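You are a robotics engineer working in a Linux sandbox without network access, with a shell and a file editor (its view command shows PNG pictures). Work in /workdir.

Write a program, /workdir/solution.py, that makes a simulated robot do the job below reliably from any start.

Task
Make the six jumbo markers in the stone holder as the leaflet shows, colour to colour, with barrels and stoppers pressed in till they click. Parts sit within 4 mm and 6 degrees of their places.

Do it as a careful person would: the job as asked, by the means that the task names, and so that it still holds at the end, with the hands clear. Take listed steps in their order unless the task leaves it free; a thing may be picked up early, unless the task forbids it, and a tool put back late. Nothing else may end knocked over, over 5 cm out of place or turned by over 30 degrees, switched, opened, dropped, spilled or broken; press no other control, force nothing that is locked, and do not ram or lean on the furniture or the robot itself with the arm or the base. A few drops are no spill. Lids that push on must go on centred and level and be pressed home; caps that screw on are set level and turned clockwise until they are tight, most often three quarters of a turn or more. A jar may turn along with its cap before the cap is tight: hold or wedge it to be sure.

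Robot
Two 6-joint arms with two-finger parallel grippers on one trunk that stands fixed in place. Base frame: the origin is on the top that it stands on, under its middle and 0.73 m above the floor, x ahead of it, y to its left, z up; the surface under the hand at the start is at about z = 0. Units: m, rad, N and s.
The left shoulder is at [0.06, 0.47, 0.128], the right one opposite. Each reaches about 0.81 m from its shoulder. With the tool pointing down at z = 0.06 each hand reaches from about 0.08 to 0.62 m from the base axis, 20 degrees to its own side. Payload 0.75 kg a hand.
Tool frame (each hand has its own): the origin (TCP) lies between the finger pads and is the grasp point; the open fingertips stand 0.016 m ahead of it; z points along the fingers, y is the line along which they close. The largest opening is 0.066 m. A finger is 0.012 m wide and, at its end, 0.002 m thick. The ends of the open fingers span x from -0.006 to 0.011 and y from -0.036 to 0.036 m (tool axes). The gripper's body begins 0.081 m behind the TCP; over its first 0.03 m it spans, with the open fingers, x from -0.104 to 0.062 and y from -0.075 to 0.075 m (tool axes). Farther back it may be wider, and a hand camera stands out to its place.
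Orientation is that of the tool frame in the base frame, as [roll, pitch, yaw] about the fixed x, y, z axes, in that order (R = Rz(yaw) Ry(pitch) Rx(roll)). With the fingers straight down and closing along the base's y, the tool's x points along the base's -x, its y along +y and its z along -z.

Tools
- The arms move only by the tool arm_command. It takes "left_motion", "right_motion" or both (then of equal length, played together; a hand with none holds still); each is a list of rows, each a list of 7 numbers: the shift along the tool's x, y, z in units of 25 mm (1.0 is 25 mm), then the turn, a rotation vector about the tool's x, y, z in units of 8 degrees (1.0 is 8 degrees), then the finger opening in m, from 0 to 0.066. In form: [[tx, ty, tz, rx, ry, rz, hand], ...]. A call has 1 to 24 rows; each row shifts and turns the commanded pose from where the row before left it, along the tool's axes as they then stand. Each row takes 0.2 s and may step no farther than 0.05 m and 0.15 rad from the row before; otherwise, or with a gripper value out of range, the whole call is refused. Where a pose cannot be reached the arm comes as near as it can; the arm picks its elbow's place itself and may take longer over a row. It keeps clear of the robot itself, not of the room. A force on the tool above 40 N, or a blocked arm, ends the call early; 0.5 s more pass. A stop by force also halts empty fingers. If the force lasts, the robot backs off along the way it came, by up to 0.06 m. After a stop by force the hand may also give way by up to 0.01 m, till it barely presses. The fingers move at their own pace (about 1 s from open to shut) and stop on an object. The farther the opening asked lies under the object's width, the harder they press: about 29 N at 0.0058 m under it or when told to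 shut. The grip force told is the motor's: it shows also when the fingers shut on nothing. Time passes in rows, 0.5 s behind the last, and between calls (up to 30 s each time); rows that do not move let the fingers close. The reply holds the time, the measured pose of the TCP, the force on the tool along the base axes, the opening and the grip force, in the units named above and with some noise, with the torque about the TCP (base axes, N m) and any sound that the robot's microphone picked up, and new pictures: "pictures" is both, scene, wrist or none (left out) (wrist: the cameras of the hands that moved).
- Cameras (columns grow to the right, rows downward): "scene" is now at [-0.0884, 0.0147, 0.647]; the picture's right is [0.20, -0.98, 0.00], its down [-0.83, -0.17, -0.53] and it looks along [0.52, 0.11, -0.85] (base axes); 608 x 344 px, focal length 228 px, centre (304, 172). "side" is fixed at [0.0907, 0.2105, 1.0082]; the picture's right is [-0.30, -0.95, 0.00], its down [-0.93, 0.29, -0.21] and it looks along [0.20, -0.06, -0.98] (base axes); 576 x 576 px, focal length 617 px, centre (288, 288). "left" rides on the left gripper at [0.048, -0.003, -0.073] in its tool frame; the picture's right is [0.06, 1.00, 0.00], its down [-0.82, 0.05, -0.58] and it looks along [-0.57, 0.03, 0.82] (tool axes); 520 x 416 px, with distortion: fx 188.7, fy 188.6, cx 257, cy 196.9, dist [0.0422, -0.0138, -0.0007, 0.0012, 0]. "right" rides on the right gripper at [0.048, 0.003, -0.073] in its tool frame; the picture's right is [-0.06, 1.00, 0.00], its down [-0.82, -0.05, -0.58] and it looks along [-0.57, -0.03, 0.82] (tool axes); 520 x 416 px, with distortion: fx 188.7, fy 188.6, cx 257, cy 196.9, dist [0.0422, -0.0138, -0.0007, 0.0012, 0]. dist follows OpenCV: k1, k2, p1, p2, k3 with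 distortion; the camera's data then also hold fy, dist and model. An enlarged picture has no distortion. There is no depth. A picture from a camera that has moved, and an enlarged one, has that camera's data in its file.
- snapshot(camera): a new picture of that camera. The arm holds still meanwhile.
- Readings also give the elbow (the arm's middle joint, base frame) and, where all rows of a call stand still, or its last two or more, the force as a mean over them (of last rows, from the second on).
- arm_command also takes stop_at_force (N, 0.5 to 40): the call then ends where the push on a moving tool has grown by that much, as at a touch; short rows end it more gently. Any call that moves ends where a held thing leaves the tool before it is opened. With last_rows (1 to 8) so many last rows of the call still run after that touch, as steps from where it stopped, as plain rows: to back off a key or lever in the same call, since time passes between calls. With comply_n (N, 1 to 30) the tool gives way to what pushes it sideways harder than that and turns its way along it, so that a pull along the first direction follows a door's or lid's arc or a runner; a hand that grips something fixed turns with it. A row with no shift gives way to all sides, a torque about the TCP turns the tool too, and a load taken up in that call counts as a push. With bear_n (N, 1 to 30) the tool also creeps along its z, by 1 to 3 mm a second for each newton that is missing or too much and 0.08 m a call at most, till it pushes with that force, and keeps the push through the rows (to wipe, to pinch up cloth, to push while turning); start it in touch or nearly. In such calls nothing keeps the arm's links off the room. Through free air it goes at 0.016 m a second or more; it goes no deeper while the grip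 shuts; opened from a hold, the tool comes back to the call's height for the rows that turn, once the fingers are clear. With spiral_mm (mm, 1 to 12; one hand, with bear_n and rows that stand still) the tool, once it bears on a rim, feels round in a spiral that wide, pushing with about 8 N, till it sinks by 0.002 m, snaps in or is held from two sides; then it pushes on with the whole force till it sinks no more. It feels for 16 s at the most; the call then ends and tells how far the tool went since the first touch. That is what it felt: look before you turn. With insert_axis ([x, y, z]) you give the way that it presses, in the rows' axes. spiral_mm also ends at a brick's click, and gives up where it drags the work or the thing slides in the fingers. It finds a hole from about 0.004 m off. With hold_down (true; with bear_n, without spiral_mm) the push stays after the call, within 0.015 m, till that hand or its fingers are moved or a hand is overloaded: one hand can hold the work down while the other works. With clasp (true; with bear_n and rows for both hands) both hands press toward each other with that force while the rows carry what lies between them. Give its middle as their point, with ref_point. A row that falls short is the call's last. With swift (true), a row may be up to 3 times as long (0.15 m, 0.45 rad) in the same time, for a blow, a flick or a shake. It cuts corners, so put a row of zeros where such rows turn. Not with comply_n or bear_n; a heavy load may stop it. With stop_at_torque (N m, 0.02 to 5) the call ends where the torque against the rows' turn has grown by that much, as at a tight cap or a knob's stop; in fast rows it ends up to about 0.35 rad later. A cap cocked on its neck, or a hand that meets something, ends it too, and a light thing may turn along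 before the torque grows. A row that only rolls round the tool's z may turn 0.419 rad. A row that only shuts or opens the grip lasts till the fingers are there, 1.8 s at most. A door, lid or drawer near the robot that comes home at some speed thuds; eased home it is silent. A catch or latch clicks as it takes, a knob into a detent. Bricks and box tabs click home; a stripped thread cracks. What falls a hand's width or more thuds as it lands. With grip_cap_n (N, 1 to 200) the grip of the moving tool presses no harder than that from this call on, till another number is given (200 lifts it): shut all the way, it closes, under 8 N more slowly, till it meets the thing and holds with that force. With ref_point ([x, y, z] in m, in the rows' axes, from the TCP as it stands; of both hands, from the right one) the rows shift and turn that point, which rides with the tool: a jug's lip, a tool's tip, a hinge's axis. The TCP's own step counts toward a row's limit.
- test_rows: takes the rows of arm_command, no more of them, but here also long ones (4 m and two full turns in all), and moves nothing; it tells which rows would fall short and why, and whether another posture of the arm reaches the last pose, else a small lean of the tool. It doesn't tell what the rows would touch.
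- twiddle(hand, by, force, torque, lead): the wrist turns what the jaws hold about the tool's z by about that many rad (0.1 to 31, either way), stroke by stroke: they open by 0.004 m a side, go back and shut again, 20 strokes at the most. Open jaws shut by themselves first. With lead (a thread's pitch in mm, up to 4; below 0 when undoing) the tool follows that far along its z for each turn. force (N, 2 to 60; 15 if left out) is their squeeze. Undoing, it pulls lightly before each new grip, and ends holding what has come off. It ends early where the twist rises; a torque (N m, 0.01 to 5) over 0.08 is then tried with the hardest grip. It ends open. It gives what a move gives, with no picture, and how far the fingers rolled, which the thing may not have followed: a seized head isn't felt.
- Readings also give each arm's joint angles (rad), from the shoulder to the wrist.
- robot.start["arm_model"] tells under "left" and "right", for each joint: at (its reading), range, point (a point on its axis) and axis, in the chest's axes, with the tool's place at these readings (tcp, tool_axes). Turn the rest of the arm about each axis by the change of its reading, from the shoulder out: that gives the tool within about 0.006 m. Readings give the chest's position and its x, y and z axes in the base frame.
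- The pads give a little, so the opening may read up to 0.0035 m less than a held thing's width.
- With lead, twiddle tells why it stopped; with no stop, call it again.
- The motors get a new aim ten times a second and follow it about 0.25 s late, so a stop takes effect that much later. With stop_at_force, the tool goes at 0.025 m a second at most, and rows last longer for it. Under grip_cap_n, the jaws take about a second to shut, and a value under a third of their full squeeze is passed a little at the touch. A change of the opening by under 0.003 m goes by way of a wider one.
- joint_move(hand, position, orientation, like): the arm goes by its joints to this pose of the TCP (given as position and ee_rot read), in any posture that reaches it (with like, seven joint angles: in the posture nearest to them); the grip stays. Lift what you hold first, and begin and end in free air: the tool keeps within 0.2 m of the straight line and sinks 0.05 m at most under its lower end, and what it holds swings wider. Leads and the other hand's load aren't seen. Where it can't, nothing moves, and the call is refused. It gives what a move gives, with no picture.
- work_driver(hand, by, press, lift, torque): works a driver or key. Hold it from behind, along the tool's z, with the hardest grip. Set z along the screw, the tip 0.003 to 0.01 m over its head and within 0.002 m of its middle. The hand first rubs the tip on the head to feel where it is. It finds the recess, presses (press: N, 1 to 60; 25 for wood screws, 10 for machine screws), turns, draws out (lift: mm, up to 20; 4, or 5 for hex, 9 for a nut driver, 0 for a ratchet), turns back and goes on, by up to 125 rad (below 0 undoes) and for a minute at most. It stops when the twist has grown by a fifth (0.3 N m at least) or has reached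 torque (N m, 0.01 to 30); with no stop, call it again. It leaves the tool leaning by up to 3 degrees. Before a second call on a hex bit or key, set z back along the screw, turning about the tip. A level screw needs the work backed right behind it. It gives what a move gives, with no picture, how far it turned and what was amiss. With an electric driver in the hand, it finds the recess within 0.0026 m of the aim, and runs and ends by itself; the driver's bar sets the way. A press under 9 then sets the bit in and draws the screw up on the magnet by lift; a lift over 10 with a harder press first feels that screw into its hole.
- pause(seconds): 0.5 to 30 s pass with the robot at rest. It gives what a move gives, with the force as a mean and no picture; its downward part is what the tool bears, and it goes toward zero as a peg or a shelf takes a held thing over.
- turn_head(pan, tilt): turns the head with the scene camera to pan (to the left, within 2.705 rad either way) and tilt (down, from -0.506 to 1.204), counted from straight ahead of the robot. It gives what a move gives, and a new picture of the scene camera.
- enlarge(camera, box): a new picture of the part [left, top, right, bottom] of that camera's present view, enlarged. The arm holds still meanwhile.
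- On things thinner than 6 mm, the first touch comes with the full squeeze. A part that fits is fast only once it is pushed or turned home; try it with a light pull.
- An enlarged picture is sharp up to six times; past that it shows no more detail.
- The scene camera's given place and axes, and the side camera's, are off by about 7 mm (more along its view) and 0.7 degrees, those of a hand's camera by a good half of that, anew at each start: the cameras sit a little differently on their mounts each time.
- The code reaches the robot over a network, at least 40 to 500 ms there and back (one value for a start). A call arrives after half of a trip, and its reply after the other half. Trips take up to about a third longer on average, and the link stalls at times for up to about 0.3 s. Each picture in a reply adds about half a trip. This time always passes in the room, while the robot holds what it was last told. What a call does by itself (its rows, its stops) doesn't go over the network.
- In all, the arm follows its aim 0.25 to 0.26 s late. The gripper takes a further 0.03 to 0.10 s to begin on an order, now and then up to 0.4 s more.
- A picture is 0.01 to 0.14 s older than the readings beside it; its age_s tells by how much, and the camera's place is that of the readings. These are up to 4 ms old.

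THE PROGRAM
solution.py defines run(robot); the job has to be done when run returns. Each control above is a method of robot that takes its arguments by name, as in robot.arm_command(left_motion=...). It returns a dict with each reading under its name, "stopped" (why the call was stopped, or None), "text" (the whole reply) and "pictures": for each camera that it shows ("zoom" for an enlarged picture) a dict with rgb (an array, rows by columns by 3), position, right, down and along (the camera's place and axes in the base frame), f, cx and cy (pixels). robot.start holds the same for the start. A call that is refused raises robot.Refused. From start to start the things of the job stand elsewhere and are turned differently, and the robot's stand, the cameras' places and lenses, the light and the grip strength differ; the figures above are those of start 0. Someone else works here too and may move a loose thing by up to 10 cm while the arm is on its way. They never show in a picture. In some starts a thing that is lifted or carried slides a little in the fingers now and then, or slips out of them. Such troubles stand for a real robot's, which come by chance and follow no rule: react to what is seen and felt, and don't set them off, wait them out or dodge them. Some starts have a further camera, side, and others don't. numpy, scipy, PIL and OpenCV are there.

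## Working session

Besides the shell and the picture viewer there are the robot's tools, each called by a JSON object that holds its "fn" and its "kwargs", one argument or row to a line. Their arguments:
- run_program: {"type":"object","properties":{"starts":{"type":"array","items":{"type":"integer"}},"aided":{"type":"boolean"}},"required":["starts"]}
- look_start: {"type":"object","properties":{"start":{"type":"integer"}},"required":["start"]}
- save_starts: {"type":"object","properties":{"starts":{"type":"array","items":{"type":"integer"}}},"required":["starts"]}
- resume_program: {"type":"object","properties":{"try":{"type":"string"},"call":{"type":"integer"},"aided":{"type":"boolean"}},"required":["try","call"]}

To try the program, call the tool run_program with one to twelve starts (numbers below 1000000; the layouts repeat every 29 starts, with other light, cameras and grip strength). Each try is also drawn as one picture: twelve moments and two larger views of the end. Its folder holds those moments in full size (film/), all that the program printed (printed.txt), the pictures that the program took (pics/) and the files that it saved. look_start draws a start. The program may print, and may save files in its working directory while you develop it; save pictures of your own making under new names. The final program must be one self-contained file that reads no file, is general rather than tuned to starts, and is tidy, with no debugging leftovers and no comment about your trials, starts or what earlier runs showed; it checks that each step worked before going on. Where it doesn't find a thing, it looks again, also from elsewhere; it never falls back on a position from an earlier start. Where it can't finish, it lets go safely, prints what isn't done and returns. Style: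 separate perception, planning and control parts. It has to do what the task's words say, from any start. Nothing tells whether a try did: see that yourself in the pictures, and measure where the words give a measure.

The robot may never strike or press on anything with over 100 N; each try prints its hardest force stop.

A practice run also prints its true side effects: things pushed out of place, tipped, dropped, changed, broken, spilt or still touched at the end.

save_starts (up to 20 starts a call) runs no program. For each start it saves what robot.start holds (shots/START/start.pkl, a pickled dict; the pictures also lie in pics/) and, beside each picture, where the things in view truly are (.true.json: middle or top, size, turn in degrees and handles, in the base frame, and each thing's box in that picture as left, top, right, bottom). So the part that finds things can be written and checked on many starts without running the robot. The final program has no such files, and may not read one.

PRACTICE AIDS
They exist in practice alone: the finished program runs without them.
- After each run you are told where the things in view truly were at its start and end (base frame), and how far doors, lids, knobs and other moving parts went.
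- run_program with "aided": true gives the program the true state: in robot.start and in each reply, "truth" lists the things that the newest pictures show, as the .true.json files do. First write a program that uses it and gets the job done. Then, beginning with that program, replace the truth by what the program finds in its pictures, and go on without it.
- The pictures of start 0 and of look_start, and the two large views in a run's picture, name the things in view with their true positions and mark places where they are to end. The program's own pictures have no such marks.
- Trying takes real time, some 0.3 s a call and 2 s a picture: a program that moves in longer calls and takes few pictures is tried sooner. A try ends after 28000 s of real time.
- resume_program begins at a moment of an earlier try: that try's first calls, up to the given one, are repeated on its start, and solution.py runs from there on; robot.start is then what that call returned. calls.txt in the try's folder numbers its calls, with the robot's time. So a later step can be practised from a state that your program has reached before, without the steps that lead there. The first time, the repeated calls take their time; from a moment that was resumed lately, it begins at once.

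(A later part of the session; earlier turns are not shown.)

{"fn": "run_program", "kwargs": {
  "starts": [1073,1068,1055,1058,1059,1062,1074,1075,1076,1049,1050,1052]
}}

```text
start 1073: the program ran to its end; ended at 1517 s after 998 calls; force stops 0; side effects: none; picture: runs/022_start1073/film.png
truly, at the start (base frame, m): stone marker holder middle [0.286, 0.15, 0.02], turned -90.0 degrees; red ink core middle [0.362, -0.176, 0.047], turned -90.0 degrees; orange ink core middle [0.41, -0.176, 0.047], turned -90.0 degrees; yellow ink core middle [0.362, -0.08, 0.047], turned -90.0 degrees; green ink core middle [0.41, -0.128, 0.047], turned -90.0 degrees; blue ink core middle [0.362, -0.128, 0.047], turned -90.0 degrees; purple ink core middle [0.41, -0.08, 0.047], turned -90.0 degrees; red marker barrel middle [0.353, 0.429, 0.071], turned -70.0 degrees; red end stopper middle [0.277, -0.04, 0.011], turned -147.0 degrees; orange marker barrel middle [0.292, 0.458, 0.071], turned -70.0 degrees; orange end stopper middle [0.178, 0.013, 0.011], turned -59.0 degrees; yellow marker barrel middle [0.369, 0.383, 0.071], turned -70.0 degrees; yellow end stopper middle [0.218, 0.039, 0.011], turned -107.0 degrees; green marker barrel middle [0.324, 0.367, 0.071], turned -70.0 degrees; green end stopper middle [0.358, 0.07, 0.011], turned -52.0 degrees; blue marker barrel middle [0.337, 0.474, 0.071], turned -70.0 degrees
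truly, at the end (base frame, m): stone marker holder middle [0.286, 0.15, 0.02], turned -90.0 degrees; red ink core middle [0.285, 0.255, 0.087], turned -24.0 degrees; orange ink core middle [0.286, 0.212, 0.087], turned -45.0 degrees; yellow ink core middle [0.286, 0.17, 0.087], turned -85.0 degrees; green ink core middle [0.285, 0.129, 0.087], turned -124.0 degrees; blue ink core middle [0.285, 0.088, 0.087], turned -98.0 degrees; purple ink core middle [0.285, 0.045, 0.087], turned -94.0 degrees; red marker barrel middle [0.286, 0.255, 0.075], turned -130.0 degrees; red end stopper middle [0.286, 0.255, 0.142], turned -125.0 degrees; orange marker barrel middle [0.286, 0.213, 0.075], turned -23.0 degrees; orange end stopper middle [0.286, 0.213, 0.142], turned -60.0 degrees; yellow marker barrel middle [0.286, 0.171, 0.075], turned -39.0 degrees; yellow end stopper middle [0.286, 0.171, 0.142], turned -155.0 degrees; green marker barrel middle [0.286, 0.129, 0.075], turned -85.0 degrees; green end stopper middle [0.286, 0.128, 0.142], turned -89.0 degrees; blue marker barrel middle [0.286, 0.087, 0.075], turned -138.0 degrees
there is no way to take the red stopper where it seems to be; looking again
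All six markers are made.

start 1068: the program ran to its end; ended at 1053 s after 926 calls; force stops 0; side effects: none; picture: runs/022_start1068/film.png
truly, at the start (base frame, m): stone marker holder middle [0.195, 0.139, 0.02], turned 164.0 degrees; red ink core middle [0.347, -0.153, 0.047], turned -90.0 degrees; orange ink core middle [0.395, -0.153, 0.047], turned -90.0 degrees; yellow ink core middle [0.347, -0.057, 0.047], turned -90.0 degrees; green ink core middle [0.395, -0.105, 0.047], turned -90.0 degrees; blue ink core middle [0.347, -0.105, 0.047], turned -90.0 degrees; purple ink core middle [0.395, -0.057, 0.047], turned -90.0 degrees; red marker barrel middle [0.294, 0.387, 0.071], turned -81.0 degrees; red end stopper middle [0.462, -0.175, 0.011], turned 168.0 degrees; orange marker barrel middle [0.239, 0.427, 0.071], turned -77.0 degrees; orange end stopper middle [0.284, 0.059, 0.01], turned -11.0 degrees; yellow marker barrel middle [0.301, 0.34, 0.071], turned -81.0 degrees; yellow end stopper middle [0.329, 0.017, 0.011], turned -24.0 degrees; green marker barrel middle [0.253, 0.332, 0.071], turned -81.0 degrees; green end stopper middle [0.286, -0.211, 0.011], turned 92.0 degrees; blue marker barrel middle [0.286, 0.435, 0.071], turned -81.0 degrees
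truly, at the end (base frame, m): stone marker holder middle [0.195, 0.139, 0.02], turned 164.0 degrees; red ink core middle [0.296, 0.11, 0.087], turned -106.0 degrees; orange ink core middle [0.256, 0.12, 0.087], turned -27.0 degrees; yellow ink core middle [0.215, 0.132, 0.087], turned -88.0 degrees; green ink core middle [0.176, 0.145, 0.087], turned -92.0 degrees; blue ink core middle [0.134, 0.157, 0.087], turned -104.0 degrees; purple ink core middle [0.093, 0.168, 0.087], turned -105.0 degrees; red marker barrel middle [0.296, 0.109, 0.075], turned -152.0 degrees; red end stopper middle [0.296, 0.109, 0.142], turned -117.0 degrees; orange marker barrel middle [0.255, 0.121, 0.075], turned -108.0 degrees; orange end stopper middle [0.255, 0.121, 0.142], turned 124.0 degrees; yellow marker barrel middle [0.215, 0.133, 0.075], turned -139.0 degrees; yellow end stopper middle [0.215, 0.133, 0.142], turned -54.0 degrees; green marker barrel middle [0.175, 0.145, 0.075], turned -74.0 degrees; green end stopper middle [0.176, 0.145, 0.142], turned 28.0 degrees; blue marker barrel middle [0.134, 0.157, 0.075], turned -126.0 degrees
there is no way to take the orange stopper where it seems to be; looking again
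there is no way to take the orange stopper where it seems to be; looking again
All six markers are made.

start 1055: the program ran to its end; ended at 975 s after 870 calls; force stops 0; side effects: none; picture: runs/022_start1055/film.png
truly, at the start (base frame, m): stone marker holder middle [0.239, 0.028, 0.02], turned -159.0 degrees; red ink core middle [0.347, -0.203, 0.047], turned -90.0 degrees; orange ink core middle [0.395, -0.203, 0.047], turned -90.0 degrees; yellow ink core middle [0.347, -0.107, 0.047], turned -90.0 degrees; green ink core middle [0.395, -0.155, 0.047], turned -90.0 degrees; blue ink core middle [0.347, -0.155, 0.047], turned -90.0 degrees; purple ink core middle [0.395, -0.107, 0.047], turned -90.0 degrees; red marker barrel middle [0.286, 0.346, 0.071], turned -105.0 degrees; red end stopper middle [0.395, -0.243, 0.011], turned 113.0 degrees; orange marker barrel middle [0.252, 0.404, 0.071], turned -105.0 degrees; orange end stopper middle [0.194, 0.139, 0.011], turned -165.0 degrees; yellow marker barrel middle [0.274, 0.299, 0.071], turned -105.0 degrees; yellow end stopper middle [0.416, -0.037, 0.011], turned -44.0 degrees; green marker barrel middle [0.228, 0.311, 0.071], turned -105.0 degrees; green end stopper middle [0.45, -0.174, 0.011], turned -41.0 degrees; blue marker barrel middle [0.298, 0.392, 0.071], turned -105.0 degrees
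truly, at the end (base frame, m): stone marker holder middle [0.239, 0.028, 0.02], turned -159.0 degrees; red ink core middle [0.337, 0.064, 0.087], turned -37.0 degrees; orange ink core middle [0.299, 0.05, 0.087], turned -89.0 degrees; yellow ink core middle [0.26, 0.036, 0.087], turned -55.0 degrees; green ink core middle [0.218, 0.02, 0.087], turned -85.0 degrees; blue ink core middle [0.181, 0.007, 0.087], turned -30.0 degrees; purple ink core middle [0.141, -0.007, 0.087], turned -34.0 degrees; red marker barrel middle [0.338, 0.065, 0.075], turned -131.0 degrees; red end stopper middle [0.338, 0.065, 0.142], turned 68.0 degrees; orange marker barrel middle [0.298, 0.05, 0.075], turned -111.0 degrees; orange end stopper middle [0.298, 0.05, 0.142], turned -115.0 degrees; yellow marker barrel middle [0.259, 0.035, 0.075], turned -112.0 degrees; yellow end stopper middle [0.259, 0.036, 0.142], turned -38.0 degrees; green marker barrel middle [0.219, 0.021, 0.075], turned -116.0 degrees; green end stopper middle [0.219, 0.021, 0.142], turned 26.0 degrees; blue marker barrel middle [0.18, 0.006, 0.075], turned -111.0 degrees
All six markers are made.

start 1058: the program ran to its end; ended at 1285 s after 987 calls; force stops 0; side effects: none; picture: runs/022_start1058/film.png
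truly, at the start (base frame, m): stone marker holder middle [0.168, 0.178, 0.02], turned 144.0 degrees; red ink core middle [0.316, -0.162, 0.047], turned -89.0 degrees; orange ink core middle [0.364, -0.161, 0.047], turned -89.0 degrees; yellow ink core middle [0.314, -0.066, 0.047], turned -89.0 degrees; green ink core middle [0.363, -0.113, 0.047], turned -89.0 degrees; blue ink core middle [0.315, -0.114, 0.047], turned -89.0 degrees; purple ink core middle [0.362, -0.065, 0.047], turned -89.0 degrees; red marker barrel middle [0.348, 0.384, 0.071], turned -107.0 degrees; red end stopper middle [0.44, -0.109, 0.011], turned -57.0 degrees; orange marker barrel middle [0.316, 0.444, 0.071], turned -107.0 degrees; orange end stopper middle [0.353, -0.246, 0.01], turned -1.0 degrees; yellow marker barrel middle [0.334, 0.338, 0.071], turned -107.0 degrees; yellow end stopper middle [0.429, 0.1, 0.011], turned 43.0 degrees; green marker barrel middle [0.288, 0.352, 0.071], turned -107.0 degrees; green end stopper middle [0.194, 0.021, 0.011], turned -26.0 degrees; blue marker barrel middle [0.362, 0.43, 0.071], turned -107.0 degrees
truly, at the end (base frame, m): stone marker holder middle [0.168, 0.178, 0.02], turned 144.0 degrees; red ink core middle [0.254, 0.116, 0.087], turned -111.0 degrees; orange ink core middle [0.22, 0.142, 0.087], turned -91.0 degrees; yellow ink core middle [0.186, 0.166, 0.087], turned -55.0 degrees; green ink core middle [0.151, 0.191, 0.087], turned -89.0 degrees; blue ink core middle [0.117, 0.215, 0.087], turned -98.0 degrees; purple ink core middle [0.083, 0.238, 0.087], turned -115.0 degrees; red marker barrel middle [0.253, 0.116, 0.075], turned -146.0 degrees; red end stopper middle [0.254, 0.116, 0.142], turned 4.0 degrees; orange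 marker barrel middle [0.219, 0.141, 0.075], turned -144.0 degrees; orange end stopper middle [0.219, 0.141, 0.142], turned -91.0 degrees; yellow marker barrel middle [0.185, 0.165, 0.075], turned -146.0 degrees; yellow end stopper middle [0.185, 0.166, 0.142], turned 45.0 degrees; green marker barrel middle [0.151, 0.19, 0.075], turned -169.0 degrees; green end stopper middle [0.151, 0.19, 0.142], turned -8.0 degrees; blue marker barrel middle [0.116, 0.215, 0.075], turned -166.0 degrees
All six markers are made.

start 1059: the program ran to its end; ended at 1306 s after 957 calls; force stops 0; side effects: none; picture: runs/022_start1059/film.png
truly, at the start (base frame, m): stone marker holder middle [0.204, 0.175, 0.02], turned -49.0 degrees; red ink core middle [0.347, -0.153, 0.047], turned -90.0 degrees; orange ink core middle [0.395, -0.153, 0.047], turned -90.0 degrees; yellow ink core middle [0.347, -0.057, 0.047], turned -90.0 degrees; green ink core middle [0.395, -0.105, 0.047], turned -90.0 degrees; blue ink core middle [0.347, -0.105, 0.047], turned -90.0 degrees; purple ink core middle [0.395, -0.057, 0.047], turned -90.0 degrees; red marker barrel middle [0.381, 0.43, 0.071], turned -64.0 degrees; red end stopper middle [0.424, 0.06, 0.011], turned 32.0 degrees; orange marker barrel middle [0.317, 0.452, 0.071], turned -64.0 degrees; orange end stopper middle [0.389, 0.242, 0.011], turned 166.0 degrees; yellow marker barrel middle [0.402, 0.387, 0.071], turned -64.0 degrees; yellow end stopper middle [0.156, -0.157, 0.011], turned -19.0 degrees; green marker barrel middle [0.359, 0.366, 0.071], turned -64.0 degrees; green end stopper middle [0.417, -0.199, 0.011], turned 52.0 degrees; blue marker barrel middle [0.36, 0.473, 0.071], turned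 -64.0 degrees
truly, at the end (base frame, m): stone marker holder middle [0.204, 0.175, 0.02], turned -49.0 degrees; red ink core middle [0.136, 0.254, 0.087], turned -97.0 degrees; orange ink core middle [0.163, 0.222, 0.087], turned -92.0 degrees; yellow ink core middle [0.191, 0.192, 0.087], turned -75.0 degrees; green ink core middle [0.218, 0.161, 0.087], turned -127.0 degrees; blue ink core middle [0.246, 0.128, 0.087], turned -83.0 degrees; purple ink core middle [0.271, 0.095, 0.087], turned -97.0 degrees; red marker barrel middle [0.136, 0.255, 0.075], turned -152.0 degrees; red end stopper middle [0.136, 0.255, 0.142], turned 18.0 degrees; orange marker barrel middle [0.163, 0.223, 0.075], turned 125.0 degrees; orange end stopper middle [0.163, 0.222, 0.142], turned 152.0 degrees; yellow marker barrel middle [0.191, 0.191, 0.075], turned -139.0 degrees; yellow end stopper middle [0.191, 0.192, 0.142], turned 42.0 degrees; green marker barrel middle [0.218, 0.16, 0.075], turned -50.0 degrees; green end stopper middle [0.218, 0.161, 0.142], turned 9.0 degrees; blue marker barrel middle [0.245, 0.127, 0.075], turned 102.0 degrees
the yellow stopper is not where it was; looking again
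All six markers are made.

start 1062: the program ran to its end; ended at 1068 s after 897 calls; force stops 0; side effects: none; picture: runs/022_start1062/film.png
truly, at the start (base frame, m): stone marker holder middle [0.286, 0.067, 0.02], turned -64.0 degrees; red ink core middle [0.342, -0.252, 0.047], turned -92.0 degrees; orange ink core middle [0.39, -0.254, 0.047], turned -92.0 degrees; yellow ink core middle [0.346, -0.156, 0.047], turned -92.0 degrees; green ink core middle [0.392, -0.206, 0.047], turned -92.0 degrees; blue ink core middle [0.344, -0.204, 0.047], turned -92.0 degrees; purple ink core middle [0.394, -0.158, 0.047], turned -92.0 degrees; red marker barrel middle [0.259, 0.335, 0.071], turned -62.0 degrees; red end stopper middle [0.464, -0.203, 0.011], turned 105.0 degrees; orange marker barrel middle [0.194, 0.355, 0.071], turned -62.0 degrees; orange end stopper middle [0.185, -0.209, 0.011], turned -51.0 degrees; yellow marker barrel middle [0.281, 0.293, 0.071], turned -62.0 degrees; yellow end stopper middle [0.18, -0.145, 0.011], turned 40.0 degrees; green marker barrel middle [0.239, 0.27, 0.071], turned -62.0 degrees; green end stopper middle [0.235, -0.108, 0.011], turned 48.0 degrees; blue marker barrel middle [0.236, 0.377, 0.071], turned -62.0 degrees
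truly, at the end (base frame, m): stone marker holder middle [0.286, 0.067, 0.02], turned -64.0 degrees; red ink core middle [0.24, 0.16, 0.087], turned -89.0 degrees; orange ink core middle [0.259, 0.124, 0.087], turned -89.0 degrees; yellow ink core middle [0.277, 0.086, 0.087], turned -28.0 degrees; green ink core middle [0.295, 0.047, 0.087], turned -101.0 degrees; blue ink core middle [0.314, 0.009, 0.087], turned -86.0 degrees; purple ink core middle [0.332, -0.027, 0.087], turned -87.0 degrees; red marker barrel middle [0.24, 0.161, 0.075], turned -62.0 degrees; red end stopper middle [0.24, 0.162, 0.142], turned 79.0 degrees; orange marker barrel middle [0.258, 0.124, 0.075], turned -95.0 degrees; orange end stopper middle [0.258, 0.125, 0.142], turned 14.0 degrees; yellow marker barrel middle [0.277, 0.086, 0.075], turned -42.0 degrees; yellow end stopper middle [0.277, 0.086, 0.142], turned 58.0 degrees; green marker barrel middle [0.295, 0.048, 0.075], turned -42.0 degrees; green end stopper middle [0.296, 0.047, 0.142], turned 64.0 degrees; blue marker barrel middle [0.313, 0.009, 0.075], turned -64.0 degrees
All six markers are made.

start 1074: the program ran to its end; ended at 1142 s after 867 calls; force stops 0; side effects: none; picture: runs/022_start1074/film.png
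truly, at the start (base frame, m): stone marker holder middle [0.313, 0.058, 0.02], turned -84.0 degrees; red ink core middle [0.347, -0.253, 0.047], turned -90.0 degrees; orange ink core middle [0.395, -0.253, 0.047], turned -90.0 degrees; yellow ink core middle [0.347, -0.157, 0.047], turned -90.0 degrees; green ink core middle [0.395, -0.205, 0.047], turned -90.0 degrees; blue ink core middle [0.347, -0.205, 0.047], turned -90.0 degrees; purple ink core middle [0.395, -0.157, 0.047], turned -90.0 degrees; red marker barrel middle [0.282, 0.298, 0.071], turned -93.0 degrees; red end stopper middle [0.211, -0.174, 0.011], turned 16.0 degrees; orange marker barrel middle [0.237, 0.349, 0.071], turned -93.0 degrees; orange end stopper middle [0.219, 0.095, 0.011], turned -173.0 degrees; yellow marker barrel middle [0.279, 0.25, 0.071], turned -93.0 degrees; yellow end stopper middle [0.402, -0.101, 0.011], turned -89.0 degrees; green marker barrel middle [0.231, 0.253, 0.071], turned -93.0 degrees; green end stopper middle [0.333, -0.299, 0.011], turned -158.0 degrees; blue marker barrel middle [0.285, 0.346, 0.071], turned -93.0 degrees
truly, at the end (base frame, m): stone marker holder middle [0.313, 0.058, 0.02], turned -84.0 degrees; red ink core middle [0.301, 0.163, 0.087], turned -105.0 degrees; orange ink core middle [0.307, 0.121, 0.087], turned -105.0 degrees; yellow ink core middle [0.31, 0.078, 0.087], turned -30.0 degrees; green ink core middle [0.315, 0.036, 0.087], turned -114.0 degrees; blue ink core middle [0.32, -0.004, 0.087], turned -62.0 degrees; purple ink core middle [0.326, -0.046, 0.087], turned -49.0 degrees; red marker barrel middle [0.302, 0.163, 0.075], turned -132.0 degrees; red end stopper middle [0.302, 0.164, 0.142], turned 96.0 degrees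; orange marker barrel middle [0.307, 0.12, 0.075], turned -115.0 degrees; orange end stopper middle [0.307, 0.121, 0.142], turned 171.0 degrees; yellow marker barrel middle [0.311, 0.079, 0.075], turned -131.0 degrees; yellow end stopper middle [0.311, 0.078, 0.142], turned -100.0 degrees; green marker barrel middle [0.316, 0.037, 0.075], turned -81.0 degrees; green end stopper middle [0.316, 0.037, 0.142], turned 177.0 degrees; blue marker barrel middle [0.32, -0.005, 0.075], turned -128.0 degrees
All six markers are made.

start 1075: the program ran to its end; ended at 986 s after 916 calls; force stops 0; side effects: none; picture: runs/022_start1075/film.png
truly, at the start (base frame, m): stone marker holder middle [0.206, 0.063, 0.02], turned -77.0 degrees; red ink core middle [0.313, -0.298, 0.047], turned -91.0 degrees; orange ink core middle [0.361, -0.299, 0.047], turned -91.0 degrees; yellow ink core middle [0.314, -0.202, 0.047], turned -91.0 degrees; green ink core middle [0.362, -0.251, 0.047], turned -91.0 degrees; blue ink core middle [0.314, -0.25, 0.047], turned -91.0 degrees; purple ink core middle [0.362, -0.203, 0.047], turned -91.0 degrees; red marker barrel middle [0.248, 0.336, 0.071], turned -119.0 degrees; red end stopper middle [0.385, -0.044, 0.011], turned -111.0 degrees; orange marker barrel middle [0.229, 0.401, 0.071], turned -119.0 degrees; orange end stopper middle [0.331, -0.166, 0.011], turned -106.0 degrees; yellow marker barrel middle [0.225, 0.294, 0.071], turned -119.0 degrees; yellow end stopper middle [0.346, -0.022, 0.011], turned 18.0 degrees; green marker barrel middle [0.183, 0.317, 0.071], turned -119.0 degrees; green end stopper middle [0.478, -0.307, 0.011], turned 165.0 degrees; blue marker barrel middle [0.272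, 0.378, 0.071], turned -119.0 degrees
truly, at the end (base frame, m): stone marker holder middle [0.207, 0.063, 0.02], turned -77.0 degrees; red ink core middle [0.184, 0.164, 0.087], turned -67.0 degrees; orange ink core middle [0.192, 0.125, 0.087], turned -78.0 degrees; yellow ink core middle [0.201, 0.083, 0.087], turned -18.0 degrees; green ink core middle [0.211, 0.043, 0.087], turned -88.0 degrees; blue ink core middle [0.221, 0.003, 0.087], turned -46.0 degrees; purple ink core middle [0.229, -0.038, 0.087], turned -50.0 degrees; red marker barrel middle [0.183, 0.165, 0.075], turned -156.0 degrees; red end stopper middle [0.183, 0.164, 0.142], turned -80.0 degrees; orange marker barrel middle [0.192, 0.125, 0.075], turned -29.0 degrees; orange end stopper middle [0.192, 0.125, 0.142], turned 61.0 degrees; yellow marker barrel middle [0.202, 0.084, 0.075], turned -17.0 degrees; yellow end stopper middle [0.202, 0.083, 0.142], turned 34.0 degrees; green marker barrel middle [0.211, 0.043, 0.075], turned 170.0 degrees; green end stopper middle [0.211, 0.044, 0.142], turned -113.0 degrees; blue marker barrel middle [0.221, 0.002, 0.075], turned 157.0 degrees
All six markers are made.

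start 1076: the program ran to its end; ended at 1150 s after 861 calls; force stops 0; side effects: none; picture: runs/022_start1076/film.png
truly, at the start (base frame, m): stone marker holder middle [0.23, 0.14, 0.02], turned 168.0 degrees; red ink core middle [0.27, -0.228, 0.047], turned -85.0 degrees; orange ink core middle [0.318, -0.224, 0.047], turned -85.0 degrees; yellow ink core middle [0.263, -0.132, 0.047], turned -85.0 degrees; green ink core middle [0.314, -0.176, 0.047], turned -85.0 degrees; blue ink core middle [0.267, -0.18, 0.047], turned -85.0 degrees; purple ink core middle [0.31, -0.128, 0.047], turned -85.0 degrees; red marker barrel middle [0.285, 0.355, 0.071], turned -56.0 degrees; red end stopper middle [0.342, -0.088, 0.011], turned -66.0 degrees; orange marker barrel middle [0.219, 0.368, 0.071], turned -56.0 degrees; orange end stopper middle [0.442, -0.192, 0.011], turned -147.0 degrees; yellow marker barrel middle [0.312, 0.315, 0.071], turned -56.0 degrees; yellow end stopper middle [0.368, 0.005, 0.011], turned 110.0 degrees; green marker barrel middle [0.272, 0.288, 0.071], turned -56.0 degrees; green end stopper middle [0.216, -0.03, 0.011], turned 18.0 degrees; blue marker barrel middle [0.259, 0.395, 0.071], turned -56.0 degrees
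truly, at the end (base frame, m): stone marker holder middle [0.23, 0.14, 0.02], turned 168.0 degrees; yellow ink core middle [0.251, 0.134, 0.087], turned -54.0 degrees; green ink core middle [0.21, 0.143, 0.087], turned -108.0 degrees; blue ink core middle [0.167, 0.153, 0.087], turned 6.0 degrees; purple ink core middle [0.128, 0.159, 0.087], turned -89.0 degrees; red marker barrel middle [0.333, 0.119, 0.075], turned -46.0 degrees; red end stopper middle [0.334, 0.119, 0.142], turned -57.0 degrees; orange marker barrel middle [0.292, 0.127, 0.075], turned -83.0 degrees; orange end stopper middle [0.292, 0.128, 0.142], turned -25.0 degrees; yellow marker barrel middle [0.251, 0.135, 0.076], turned -43.0 degrees; yellow end stopper middle [0.251, 0.135, 0.142], turned 89.0 degrees; green marker barrel middle [0.21, 0.144, 0.075], turned -68.0 degrees; green end stopper middle [0.21, 0.144, 0.142], turned 52.0 degrees; blue marker barrel middle [0.168, 0.153, 0.075], turned -93.0 degrees; blue end stopper middle [0.168, 0.153, 0.142], turned 23.0 degrees; purple marker barrel middle [0.127, 0.16, 0.075], turned -79.0 degrees
All six markers are made.

start 1049: the program ran to its end; ended at 1030 s after 909 calls; force stops 0; side effects: none; picture: runs/022_start1049/film.png
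truly, at the start (base frame, m): stone marker holder middle [0.184, 0.129, 0.02], turned -44.0 degrees; red ink core middle [0.347, -0.153, 0.047], turned -90.0 degrees; orange ink core middle [0.395, -0.153, 0.047], turned -90.0 degrees; yellow ink core middle [0.347, -0.057, 0.047], turned -90.0 degrees; green ink core middle [0.395, -0.105, 0.047], turned -90.0 degrees; blue ink core middle [0.347, -0.105, 0.047], turned -90.0 degrees; purple ink core middle [0.395, -0.057, 0.047], turned -90.0 degrees; red marker barrel middle [0.364, 0.372, 0.071], turned -126.0 degrees; red end stopper middle [0.421, 0.032, 0.011], turned 36.0 degrees; orange marker barrel middle [0.353, 0.44, 0.071], turned -126.0 degrees; orange end stopper middle [0.372, 0.041, 0.011], turned 75.0 degrees; yellow marker barrel middle [0.335, 0.334, 0.071], turned -126.0 degrees; yellow end stopper middle [0.466, -0.167, 0.011], turned -137.0 degrees; green marker barrel middle [0.296, 0.362, 0.071], turned -126.0 degrees; green end stopper middle [0.309, -0.212, 0.011], turned -177.0 degrees; blue marker barrel middle [0.392, 0.411, 0.071], turned -126.0 degrees
truly, at the end (base frame, m): stone marker holder middle [0.184, 0.129, 0.02], turned -44.0 degrees; red ink core middle [0.108, 0.201, 0.087], turned -96.0 degrees; orange ink core middle [0.138, 0.173, 0.087], turned -105.0 degrees; yellow ink core middle [0.169, 0.143, 0.087], turned -87.0 degrees; green ink core middle [0.198, 0.114, 0.087], turned -91.0 degrees; blue ink core middle [0.23, 0.085, 0.087], turned -48.0 degrees; purple ink core middle [0.26, 0.056, 0.087], turned -54.0 degrees; red marker barrel middle [0.109, 0.201, 0.075], turned -155.0 degrees; red end stopper middle [0.109, 0.201, 0.142], turned 5.0 degrees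; orange marker barrel middle [0.139, 0.173, 0.075], turned 94.0 degrees; orange end stopper middle [0.139, 0.174, 0.142], turned 90.0 degrees; yellow marker barrel middle [0.169, 0.143, 0.075], turned 83.0 degrees; yellow end stopper middle [0.169, 0.144, 0.142], turned -51.0 degrees; green marker barrel middle [0.199, 0.114, 0.075], turned 82.0 degrees; green end stopper middle [0.199, 0.115, 0.142], turned 175.0 degrees; blue marker barrel middle [0.229, 0.085, 0.075], turned 67.0 degrees
All six markers are made.

start 1050: the program ran to its end; ended at 1086 s after 999 calls; force stops 0; side effects: none; picture: runs/022_start1050/film.png
truly, at the start (base frame, m): stone marker holder middle [0.285, 0.157, 0.02], turned -95.0 degrees; red ink core middle [0.347, -0.153, 0.047], turned -90.0 degrees; orange ink core middle [0.395, -0.153, 0.047], turned -90.0 degrees; yellow ink core middle [0.347, -0.057, 0.047], turned -90.0 degrees; green ink core middle [0.395, -0.105, 0.047], turned -90.0 degrees; blue ink core middle [0.347, -0.105, 0.047], turned -90.0 degrees; purple ink core middle [0.395, -0.057, 0.047], turned -90.0 degrees; red marker barrel middle [0.398, 0.437, 0.071], turned -96.0 degrees; red end stopper middle [0.189, -0.085, 0.011], turned 60.0 degrees; orange marker barrel middle [0.355, 0.489, 0.071], turned -96.0 degrees; orange end stopper middle [0.456, -0.117, 0.011], turned 135.0 degrees; yellow marker barrel middle [0.393, 0.389, 0.071], turned -96.0 degrees; yellow end stopper middle [0.183, 0.084, 0.011], turned -47.0 degrees; green marker barrel middle [0.345, 0.394, 0.071], turned -96.0 degrees; green end stopper middle [0.212, -0.217, 0.011], turned 57.0 degrees; blue marker barrel middle [0.403, 0.484, 0.071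], turned -96.0 degrees
truly, at the end (base frame, m): stone marker holder middle [0.285, 0.157, 0.02], turned -95.0 degrees; red ink core middle [0.295, 0.263, 0.087], turned -49.0 degrees; orange ink core middle [0.29, 0.22, 0.087], turned -48.0 degrees; yellow ink core middle [0.288, 0.179, 0.087], turned -77.0 degrees; green ink core middle [0.285, 0.137, 0.087], turned -127.0 degrees; blue ink core middle [0.28, 0.094, 0.087], turned -91.0 degrees; purple ink core middle [0.278, 0.053, 0.087], turned -46.0 degrees; red marker barrel middle [0.294, 0.262, 0.075], turned -124.0 degrees; red end stopper middle [0.295, 0.261, 0.142], turned 87.0 degrees; orange marker barrel middle [0.291, 0.22, 0.075], turned -28.0 degrees; orange end stopper middle [0.291, 0.22, 0.142], turned -160.0 degrees; yellow marker barrel middle [0.287, 0.178, 0.075], turned -45.0 degrees; yellow end stopper middle [0.287, 0.178, 0.142], turned -70.0 degrees; green marker barrel middle [0.284, 0.137, 0.075], turned -57.0 degrees; green end stopper middle [0.285, 0.137, 0.142], turned 146.0 degrees; blue marker barrel middle [0.28, 0.095, 0.075], turned -79.0 degrees
All six markers are made.

start 1052: the program ran to its end; ended at 995 s after 940 calls; force stops 0; side effects: none; picture: runs/022_start1052/film.png
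truly, at the start (base frame, m): stone marker holder middle [0.321, 0.02, 0.02], turned -78.0 degrees; red ink core middle [0.363, -0.304, 0.047], turned -85.0 degrees; orange ink core middle [0.411, -0.3, 0.047], turned -85.0 degrees; yellow ink core middle [0.355, -0.208, 0.047], turned -85.0 degrees; green ink core middle [0.407, -0.252, 0.047], turned -85.0 degrees; blue ink core middle [0.359, -0.256, 0.047], turned -85.0 degrees; purple ink core middle [0.403, -0.204, 0.047], turned -85.0 degrees; red marker barrel middle [0.313, 0.29, 0.071], turned -93.0 degrees; red end stopper middle [0.468, -0.326, 0.011], turned 118.0 degrees; orange marker barrel middle [0.267, 0.341, 0.071], turned -93.0 degrees; orange end stopper middle [0.202, 0.024, 0.011], turned 50.0 degrees; yellow marker barrel middle [0.31, 0.242, 0.071], turned -93.0 degrees; yellow end stopper middle [0.208, -0.29, 0.011], turned 111.0 degrees; green marker barrel middle [0.262, 0.245, 0.071], turned -93.0 degrees; green end stopper middle [0.212, -0.069, 0.011], turned 73.0 degrees; blue marker barrel middle [0.315, 0.338, 0.071], turned -93.0 degrees
truly, at the end (base frame, m): stone marker holder middle [0.321, 0.02, 0.02], turned -78.0 degrees; red ink core middle [0.301, 0.124, 0.087], turned -96.0 degrees; orange ink core middle [0.308, 0.082, 0.087], turned -73.0 degrees; yellow ink core middle [0.317, 0.04, 0.087], turned -43.0 degrees; green ink core middle [0.327, 0.0, 0.087], turned -107.0 degrees; blue ink core middle [0.335, -0.041, 0.087], turned -52.0 degrees; purple ink core middle [0.344, -0.081, 0.087], turned -52.0 degrees; red marker barrel middle [0.3, 0.123, 0.075], turned -141.0 degrees; red end stopper middle [0.301, 0.124, 0.142], turned 69.0 degrees; orange marker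 barrel middle [0.308, 0.082, 0.075], turned -116.0 degrees; orange end stopper middle [0.307, 0.082, 0.142], turned 61.0 degrees; yellow marker barrel middle [0.317, 0.04, 0.075], turned -131.0 degrees; yellow end stopper middle [0.317, 0.04, 0.142], turned 162.0 degrees; green marker barrel middle [0.326, 0.0, 0.075], turned -120.0 degrees; green end stopper middle [0.326, 0.0, 0.142], turned 83.0 degrees; blue marker barrel middle [0.335, -0.041, 0.075], turned -130.0 degrees
All six markers are made.
```

```bash
cd /workdir; cat dev/summ.py; python3 dev/summ.py $(ls runs | grep ^022) 2>&1 | cut -c1-260; ls runs/022_start1073 runs/022_start1073/film
```

```text
import sys,re,glob
# one line per run and kind of part: snaps, pops, depth at the end, hardest push, seated height; then all odd events
for run in sys.argv[1:]:
    L=open(f'/workdir/runs/{run}/trace.txt').read().split('\n'); rows={}; odd=[]; cur=None; call=0
    for l in L:
        m=re.search(r'#(\d+)',l); call=m.group(1) if m else call
        if l.startswith('PUT'): cur=dict(s='',d=0,p=0,low=0); name=' '.join(l.split()[1:3])
        if cur is not None:
            if 'snap' in l: cur['s']+='s'
            if 'pop' in l: cur['s']+='P'
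            if l.startswith('  depth'): cur['d']=float(l.split()[1]); cur['p']=max(cur['p'],float(l.split()[3]))
            if l.startswith('  lowered') and l.split()[1]!='0': cur['low']+=1
            if l.startswith('  SEATED'):
                z=float(l.replace('[',' ').replace(']',' ').split()[-4]); rows.setdefault(name.split()[1],[]).append(f"{name[:2]}:{cur['s']} d{cur['d']:.0f} f{cur['p']:.0f} z{z:.1f}"+(f" r{cur['low']}" if cur['low'] else '')); cur=None
        if l.startswith(('TROUBLE','REPLAN','SEEK','NOWAY')): odd.append(f'#{call} {l[:70]}')
        if l.startswith('PUT') and 'final' not in l: odd.append(f'#{call} relay {name}')
        m=re.search(r'heard: (.*)',l)
        if m and m.group(1).replace('snap','').replace('pop','').strip(' ,'): odd.append(f'#{call} HEARD {m.group(1)}')
    print(run)
    if '-q' not in run:
        for k,v in rows.items(): print('  ',k[:4],' | '.join(v))
    print('   ','; '.join(odd))
022_start1049
   barr re:s d31 f16 z140.8 | or:s d31 f9 z141.1 | ye:s d31 f16 z140.9 | gr:s d31 f13 z140.6 | bl:s d30 f9 z140.8 | pu:s d30 f12 z140.8
   ink re: d34 f1 z140.9 | or: d34 f2 z141.3 r1 | ye: d33 f1 z141.0 | gr: d37 f0 z140.3 r1 | bl: d33 f0 z140.4 | pu: d36 f1 z140.7
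   stop re:s d8 f7 z152.6 | or:s d9 f4 z153.2 | ye:s d9 f6 z152.1 | gr:s d8 f3 z151.9 | bl:s d12 f9 z152.8 | pu:s d9 f5 z152.4
    #335 relay red ink
022_start1050
   barr re:s d31 f15 z140.7 | or:s d31 f11 z140.9 | ye:s d30 f11 z140.8 | gr:s d31 f10 z140.7 | bl:s d30 f10 z140.7 | pu:s d30 f11 z140.7
   ink re: d37 f1 z140.7 | or: d38 f1 z140.8 | ye: d36 f0 z140.5 | gr: d38 f1 z140.2 | bl: d36 f1 z140.6 | pu: d33 f1 z140.5
   stop re:s d9 f4 z152.7 r1 | or:s d9 f5 z152.4 | ye:s d9 f6 z152.4 | gr:s d8 f6 z151.7 r2 | bl:s d8 f4 z153.4 | pu:s d9 f5 z152.5 r1
    #333 relay red ink; #426 relay orange ink; #758 relay orange stopper
022_start1052
   barr re:s d30 f9 z140.7 | or:s d30 f9 z140.8 | ye:s d31 f10 z140.8 | gr:s d31 f13 z140.7 | bl:s d31 f11 z140.7 r1 | pu:s d30 f12 z140.2 r1
   ink re: d34 f0 z140.7 | or: d35 f2 z141.1 | ye: d39 f0 z140.8 | gr: d35 f0 z140.1 | bl: d34 f1 z140.1 | pu: d38 f1 z140.0
   stop re:s d8 f5 z152.6 r1 | or:s d10 f3 z152.9 r1 | ye:s d9 f2 z152.2 | gr:s d9 f3 z152.0 | bl:s d9 f4 z151.4 | pu:s d9 f3 z151.7
    #274 relay purple barrel; #318 relay purple barrel
022_start1055
   barr re:s d31 f10 z140.6 | or:s d31 f11 z140.7 | ye:s d31 f14 z140.8 | gr:s d31 f12 z140.5 | bl:s d30 f10 z140.7 | pu:s d31 f9 z140.6
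   ink re: d37 f1 z140.6 | or: d36 f1 z141.0 | ye: d37 f1 z140.8 | gr: d33 f1 z140.2 | bl: d35 f1 z140.4 | pu: d35 f1 z140.6
   stop re:s d8 f16 z152.5 r2 | or:s d9 f3 z152.9 | ye:s d9 f2 z152.3 r1 | gr:s d9 f4 z151.9 | bl:s d9 f6 z152.0 | pu:s d9 f6 z152.4
    
022_start1058
   barr re:s d30 f10 z140.6 | or:s d31 f12 z140.9 | ye:s d31 f15 z140.9 | gr:s d31 f15 z140.4 | bl:s d31 f16 z140.9 | pu:s d32 f14 z140.5
   ink re: d36 f2 z140.9 | or: d38 f0 z140.6 | ye: d34 f1 z140.9 | gr: d34 f1 z139.7 | bl: d38 f1 z140.7 | pu: d38 f1 z139.9 r1
   stop re:s d9 f22 z152.7 r1 | or:s d8 f3 z152.2 r1 | ye:s d10 f1 z153.0 r1 | gr:s d8 f17 z151.2 | bl:s d10 f6 z152.2 r1 | pu:s d8 f8 z151.6
    #656 REPLAN take; #661 REPLAN take; #816 relay blue stopper; #876 REPLAN put; #925 relay purple stopper
022_start1059
   barr re:s d32 f15 z140.5 | or:s d31 f14 z140.6 | ye:s d30 f10 z141.0 | gr:s d29 f7 z140.7 | bl:s d30 f8 z140.7 | pu:s d31 f11 z140.5
   ink re: d33 f1 z140.8 | or: d34 f1 z140.7 | ye: d35 f2 z141.1 | gr: d41 f3 z140.8 r1 | bl: d36 f1 z140.3 | pu: d34 f1 z140.5
   stop re:s d9 f3 z152.6 | or:s d9 f6 z152.7 | ye:s d10 f3 z153.3 r1 | gr:s d9 f7 z152.2 | bl:s d9 f9 z152.4 | pu:s d8 f4 z152.4
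    #324 relay red ink; #416 relay orange ink; #779 TROUBLE the yellow stopper is not where it was 
022_start1062
   barr re:s d31 f12 z140.6 | or:s d31 f11 z140.6 | ye:s d30 f9 z140.7 | gr:s d31 f14 z140.6 | bl:s d31 f10 z140.5 | pu:s d31 f11 z140.5 r1
   ink re: d34 f0 z140.7 | or: d33 f1 z140.9 | ye: d34 f0 z140.6 | gr: d33 f1 z140.2 r1 | bl: d34 f0 z140.1 | pu: d35 f1 z140.3
   stop re:s d8 f2 z152.6 r1 | or:s d9 f6 z152.9 | ye:s d9 f2 z152.8 | gr:s d8 f4 z152.0 r1 | bl:s d9 f9 z152.2 | pu:s d9 f4 z152.2 r1
    #826 relay purple stopper
022_start1068
   barr re:s d30 f9 z140.8 | or:s d30 f10 z141.0 | ye:s d30 f9 z140.9 | gr:s d31 f11 z140.7 | bl:s d31 f17 z140.9 | pu:s d31 f16 z140.8
   ink re: d36 f1 z140.7 | or: d34 f1 z140.9 | ye: d33 f2 z141.0 | gr: d34 f2 z140.3 | bl: d38 f1 z140.5 | pu: d35 f2 z140.8
   stop re:s d8 f11 z152.4 | or:s d9 f4 z152.9 | ye:s d10 f4 z152.7 r1 | gr:s d8 f3 z151.6 r1 | bl:s d9 f12 z152.6 | pu:sPsPs d9 f13 z152.9
    #621 NOWAY orange stopper [0.28 0.05 0.01] [0.15 0.99 0.  ]; #621 SEEK orange stopper [0.28 0.04 0.01]; #629 NOWAY orange stopper [0.28 0.05 0.01] [0.18 0.98 0.  ]; #629 SEEK orange stopper [0.28 0.04 0.01]; #657 relay orange stopper
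022_start1073
   barr re:s d31 f11 z140.5 | or:s d32 f13 z140.6 | ye:s d31 f11 z140.7 | gr:s d31 f9 z140.5 | bl:s d31 f15 z140.5 | pu:s d31 f10 z140.5
   ink re: d38 f1 z140.2 | or: d37 f1 z140.4 | ye: d33 f3 z140.5 | gr: d33 f0 z139.9 | bl: d36 f0 z140.1 r1 | pu: d35 f1 z140.3
   stop re:s d9 f8 z152.0 | or:s d9 f1 z151.9 | ye:s d10 f6 z152.7 | gr:s d9 f10 z151.7 r1 | bl:s d9 f6 z152.1 | pu:s d9 f6 z151.9 r1
    #329 relay red ink; #422 relay orange ink; #690 NOWAY red stopper [ 0.29 -0.03  0.02] [-0. -0.  1.]; #690 SEEK red stopper [ 0.29 -0.03  0.01]; #721 relay red stopper; #866 REPLAN take
022_start1074
   barr re:s d31 f8 z140.6 | or:s d31 f8 z140.6 | ye:s d31 f11 z140.8 | gr:s d30 f8 z140.6 | bl:s d31 f14 z140.6 | pu:s d31 f8 z140.7
   ink re: d36 f2 z140.5 | or: d37 f1 z140.8 r1 | ye: d36 f0 z140.7 | gr: d37 f0 z140.1 | bl: d39 f0 z140.3 | pu: d35 f1 z140.5
   stop re:s d9 f4 z152.2 | or:s d9 f6 z152.6 r1 | ye:s d10 f2 z152.5 | gr:s d9 f4 z151.8 r1 | bl:s d9 f4 z152.2 | pu:s d10 f3 z152.4 r1
    #632 REPLAN put
022_start1075
   barr re:s d31 f10 z140.6 | or:s d31 f9 z140.7 | ye:s d30 f16 z140.7 | gr:s d31 f11 z140.5 | bl:s d31 f13 z140.5 | pu:s d31 f7 z140.4
   ink re: d34 f1 z140.4 | or: d35 f1 z140.8 | ye: d35 f1 z140.6 | gr: d36 f1 z140.2 | bl: d34 f0 z140.3 | pu: d38 f0 z140.3
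   stop re:sPs d8 f10 z152.2 | or:s d9 f3 z152.5 | ye:s d8 f4 z152.2 r1 | gr:s d8 f4 z151.7 | bl:s d9 f5 z152.0 | pu:s d9 f19 z151.6
    #645 REPLAN put; #673 REPLAN put
022_start1076
   barr re:s d31 f14 z140.6 | or:s d30 f9 z140.9 | ye:s d29 f9 z141.1 | gr:s d31 f15 z140.5 | bl:s d31 f9 z140.6 | pu:s d31 f11 z140.5
   ink re: d34 f1 z140.5 r1 | or: d35 f2 z140.3 | ye: d38 f1 z141.0 | gr: d33 f1 z140.0 | bl: d36 f1 z140.2 | pu: d37 f1 z140.3
   stop re:s d8 f3 z152.0 | or:s d8 f7 z152.0 | ye:s d9 f2 z152.4 | gr:s d8 f1 z151.8 | bl:s d8 f8 z151.8 | pu:s d9 f11 z152.3 r1
    #610 REPLAN take
runs/022_start1073:
calls.txt
dumps.pkl
film
film.png
pics
printed.txt
solution.py
trace.txt

runs/022_start1073/film:
00_0s.png
01_57s.png
02_94s.png
03_158s.png
04_248s.png
05_385s.png
06_517s.png
07_713s.png
08_884s.png
09_1087s.png
10_1270s.png
11_1517s.png
```

View /workdir/runs/022_start1073/film.png

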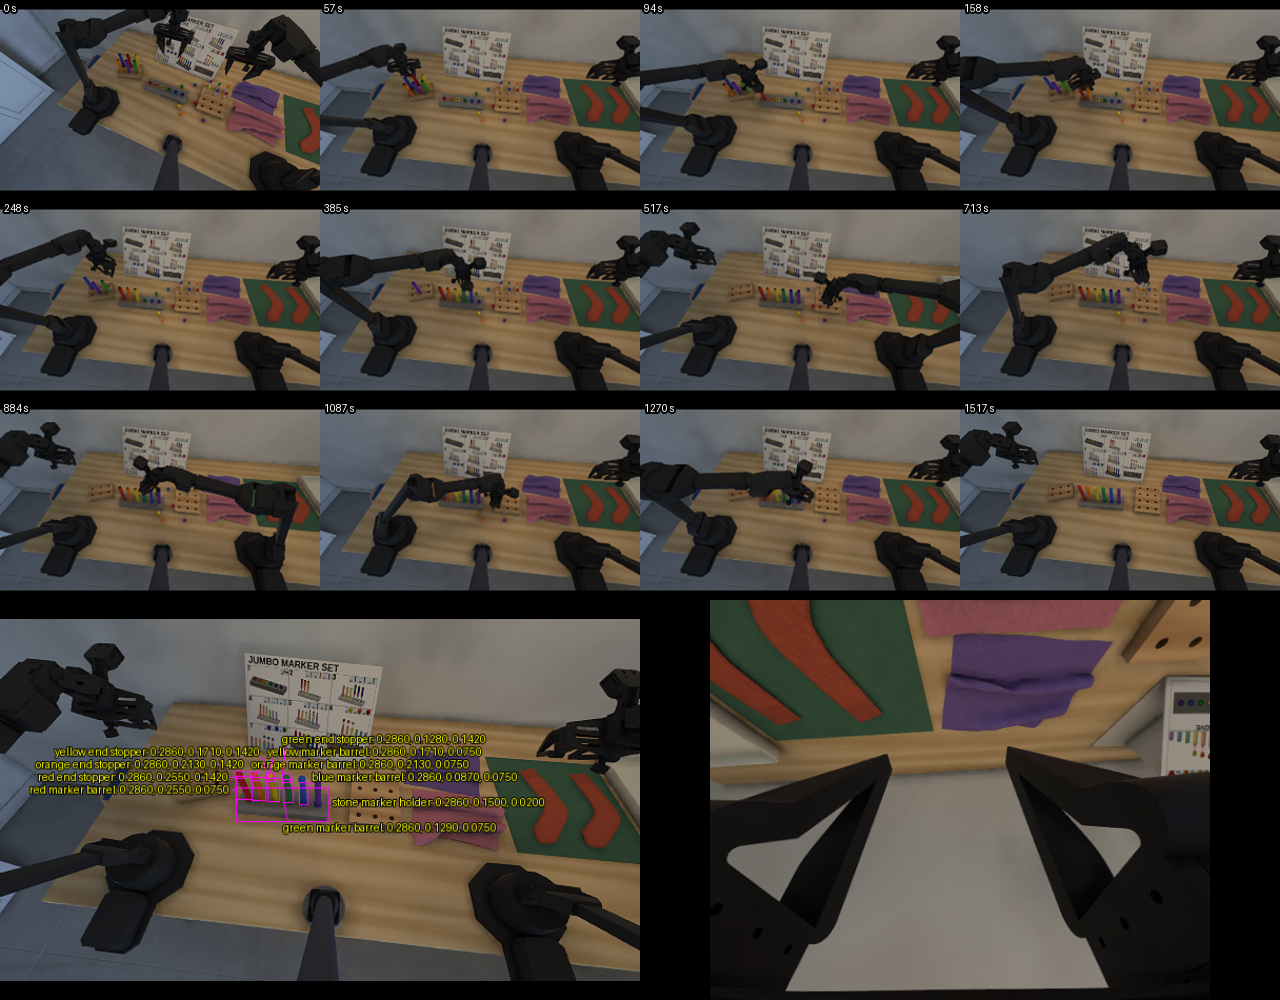

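```bash
cd /workdir; cat dev/ev.sh dev/tr.sh; dev/ev.sh 022_start1052 215 130 | cut -c1-220 | head -70
```

```text
#!/bin/bash
# ev.sh run first count : events with call numbers
awk '/^ +\[[lr] #/{split($2,a,"#"); c=a[2]} /^  LOOK|^SURVEY/{c=substr($2,2)} /^(TAKE|PUT|DROPPED|TROUBLE|REPLAN|SEEK|NOWAY|  took|  SEATED)/{print c, $0}' /workdir/runs/$1/trace.txt | sed 's/np.float64//g; s/\([0-9]\.[0-9][0-9]\)[0-9]*/\1/g; s/  */ /g' | cut -c1-105 | awk -v f=$2 '$1>=f' | head -${3:-40}
#!/bin/bash
# tr.sh run pattern before after
grep -v '   loose' /workdir/runs/$1/trace.txt | grep -B${3:-10} -A${4:-0} -m${5:-9} "$2" | sed 's/np.float64//g' | cut -c1-175
220 took blue barrel [-5.15 0.01 -3.87] 17.75 [-0.3 0. -0.95]
224 PUT blue barrel left 1.5 final
254 SEATED blue barrel [ 62.55 -0.2 140.7 ] [-0.01 -0. 1. ]
254 TAKE purple barrel left 2.3 [0.27 0.29 0.14] [0. 0. 1.]
270 took purple barrel [-7.05 0.38 -3.33] 25.94 [-0.44 0. -0.9 ]
274 PUT purple barrel left 0.1 [0.27 0.33 0.14]
296 TAKE purple barrel left 9.4 [0.27 0.33 0.14] [0. 0. 1.]
314 took purple barrel [ 45.6 -0.1 -19.86] -54.87 [ 0.82 -0. -0.58]
318 PUT purple barrel left 1.6 [ 0.07 -0.14 0.01]
338 TAKE purple barrel right 4.3 [ 0.07 -0.14 0.01] [0.71 0.71 0. ]
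359 took purple barrel [-62.59 -0.05 -39.74] 48.92 [-0.75 -0. -0.66]
359 PUT purple barrel right 3.7 final
392 SEATED purple barrel [104.98 0.97 140.21] [0. 0.01 1. ]
399 TAKE red ink core right 2.1 [ 0.36 -0.31 0.09] [0. 0. 1.]
417 took red ink core [-22.46 -0.46 -13.92] 41.92 [-0.67 0. -0.74]
421 PUT red ink core right 1.4 final
446 SEATED red ink core [-103.65 0.67 140.67] [0.01 0.01 1. ]
446 TAKE orange ink core right 1.2 [ 0.41 -0.31 0.09] [0. 0. 1.]
462 took orange ink core [-9.28 0.09 -1.64] 34.78 [-0.57 -0.01 -0.82]
466 PUT orange ink core right 0.6 final
487 SEATED orange ink core [-61.77 -0.47 141.06] [-0.01 0.01 1. ]
487 TAKE yellow ink core right 0.5 [ 0.36 -0.22 0.09] [0. 0. 1.]
504 took yellow ink core [-9.23 -0.68 -0.73] 33.73 [-0.56 0. -0.83]
508 PUT yellow ink core right 0.2 final
534 SEATED yellow ink core [-20.6 -0.09 140.85] [-0.01 0.01 1. ]
534 TAKE green ink core right 0.5 [ 0.41 -0.26 0.09] [0. 0. 1.]
550 took green ink core [-8.54 -0.3 -1.64] 34.02 [-0.56 -0. -0.83]
554 PUT green ink core right 0.1 final
580 SEATED green ink core [ 20.14 0.89 140.07] [0. 0.01 1. ]
580 TAKE blue ink core right 0.3 [ 0.36 -0.27 0.09] [0. 0. 1.]
596 took blue ink core [-8. -0.28 -3.01] 26.46 [-0.45 -0. -0.9 ]
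600 PUT blue ink core right 0.1 final
626 SEATED blue ink core [ 61.84 1.02 140.11] [-0. 0.01 1. ]
626 TAKE purple ink core right 0.2 [ 0.4 -0.21 0.09] [0. 0. 1.]
642 took purple ink core [-6.52 -0.05 -2.42] 25.36 [-0.43 0. -0.9 ]
646 PUT purple ink core right 0.1 final
673 SEATED purple ink core [104.63 1.63 139.97] [-0.01 0.02 1. ]
680 TAKE red stopper right 1.5 [ 0.47 -0.34 0.02] [-0. -0. 1.]
697 took red stopper [-3.36 0.19 8.03] 41.77 [-0.67 -0. -0.75]
697 PUT red stopper right 0.9 final
730 SEATED red stopper [-104.29 2.18 152.58] [0. 0.02 1. ]
730 TAKE orange stopper left 0.2 [0.2 0.02 0.02] [0. 0. 1.]
747 took orange stopper [-2.04 -0.78 6.31] 17.41 [-0.3 0. -0.95]
747 PUT orange stopper left 0.2 final
775 SEATED orange stopper [-62.77 -1.26 152.86] [-0.01 -0.01 1. ]
775 TAKE yellow stopper right 0.8 [ 0.21 -0.3 0.02] [0. 0.01 1. ]
792 took yellow stopper [-1.83 0.01 7.74] 26.06 [-0.44 -0.01 -0.9 ]
792 PUT yellow stopper right 0.5 final
814 SEATED yellow stopper [-20.44 0.24 152.21] [-0. 0.01 1. ]
814 TAKE green stopper left 0.2 [ 0.21 -0.08 0.02] [-0. -0. 1.]
837 took green stopper [-1.85 1.72 8.38] 24.86 [-0.42 -0.01 -0.91]
837 PUT green stopper left 0.1 final
859 SEATED green stopper [ 21.14 0.11 152. ] [-0. 0. 1.]
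859 TAKE blue stopper right 0.4 [ 0.42 -0.11 0.02] [-0. 0. 1.]
876 took blue stopper [-1.75 -0.29 6.95] 25.28 [-0.43 -0.02 -0.9 ]
876 PUT blue stopper right 0.0 final
899 SEATED blue stopper [ 60.93 2.42 151.42] [-0.01 0.01 1. ]
899 TAKE purple stopper right 0.3 [ 0.49 -0.3 0.02] [-0. 0. 1.]
915 took purple stopper [-1.78 0.21 6.94] 17.71 [-0.3 0.01 -0.95]
915 PUT purple stopper right 0.2 final
938 SEATED purple stopper [104.74 1.53 151.66] [-0. 0.02 1. ]
```

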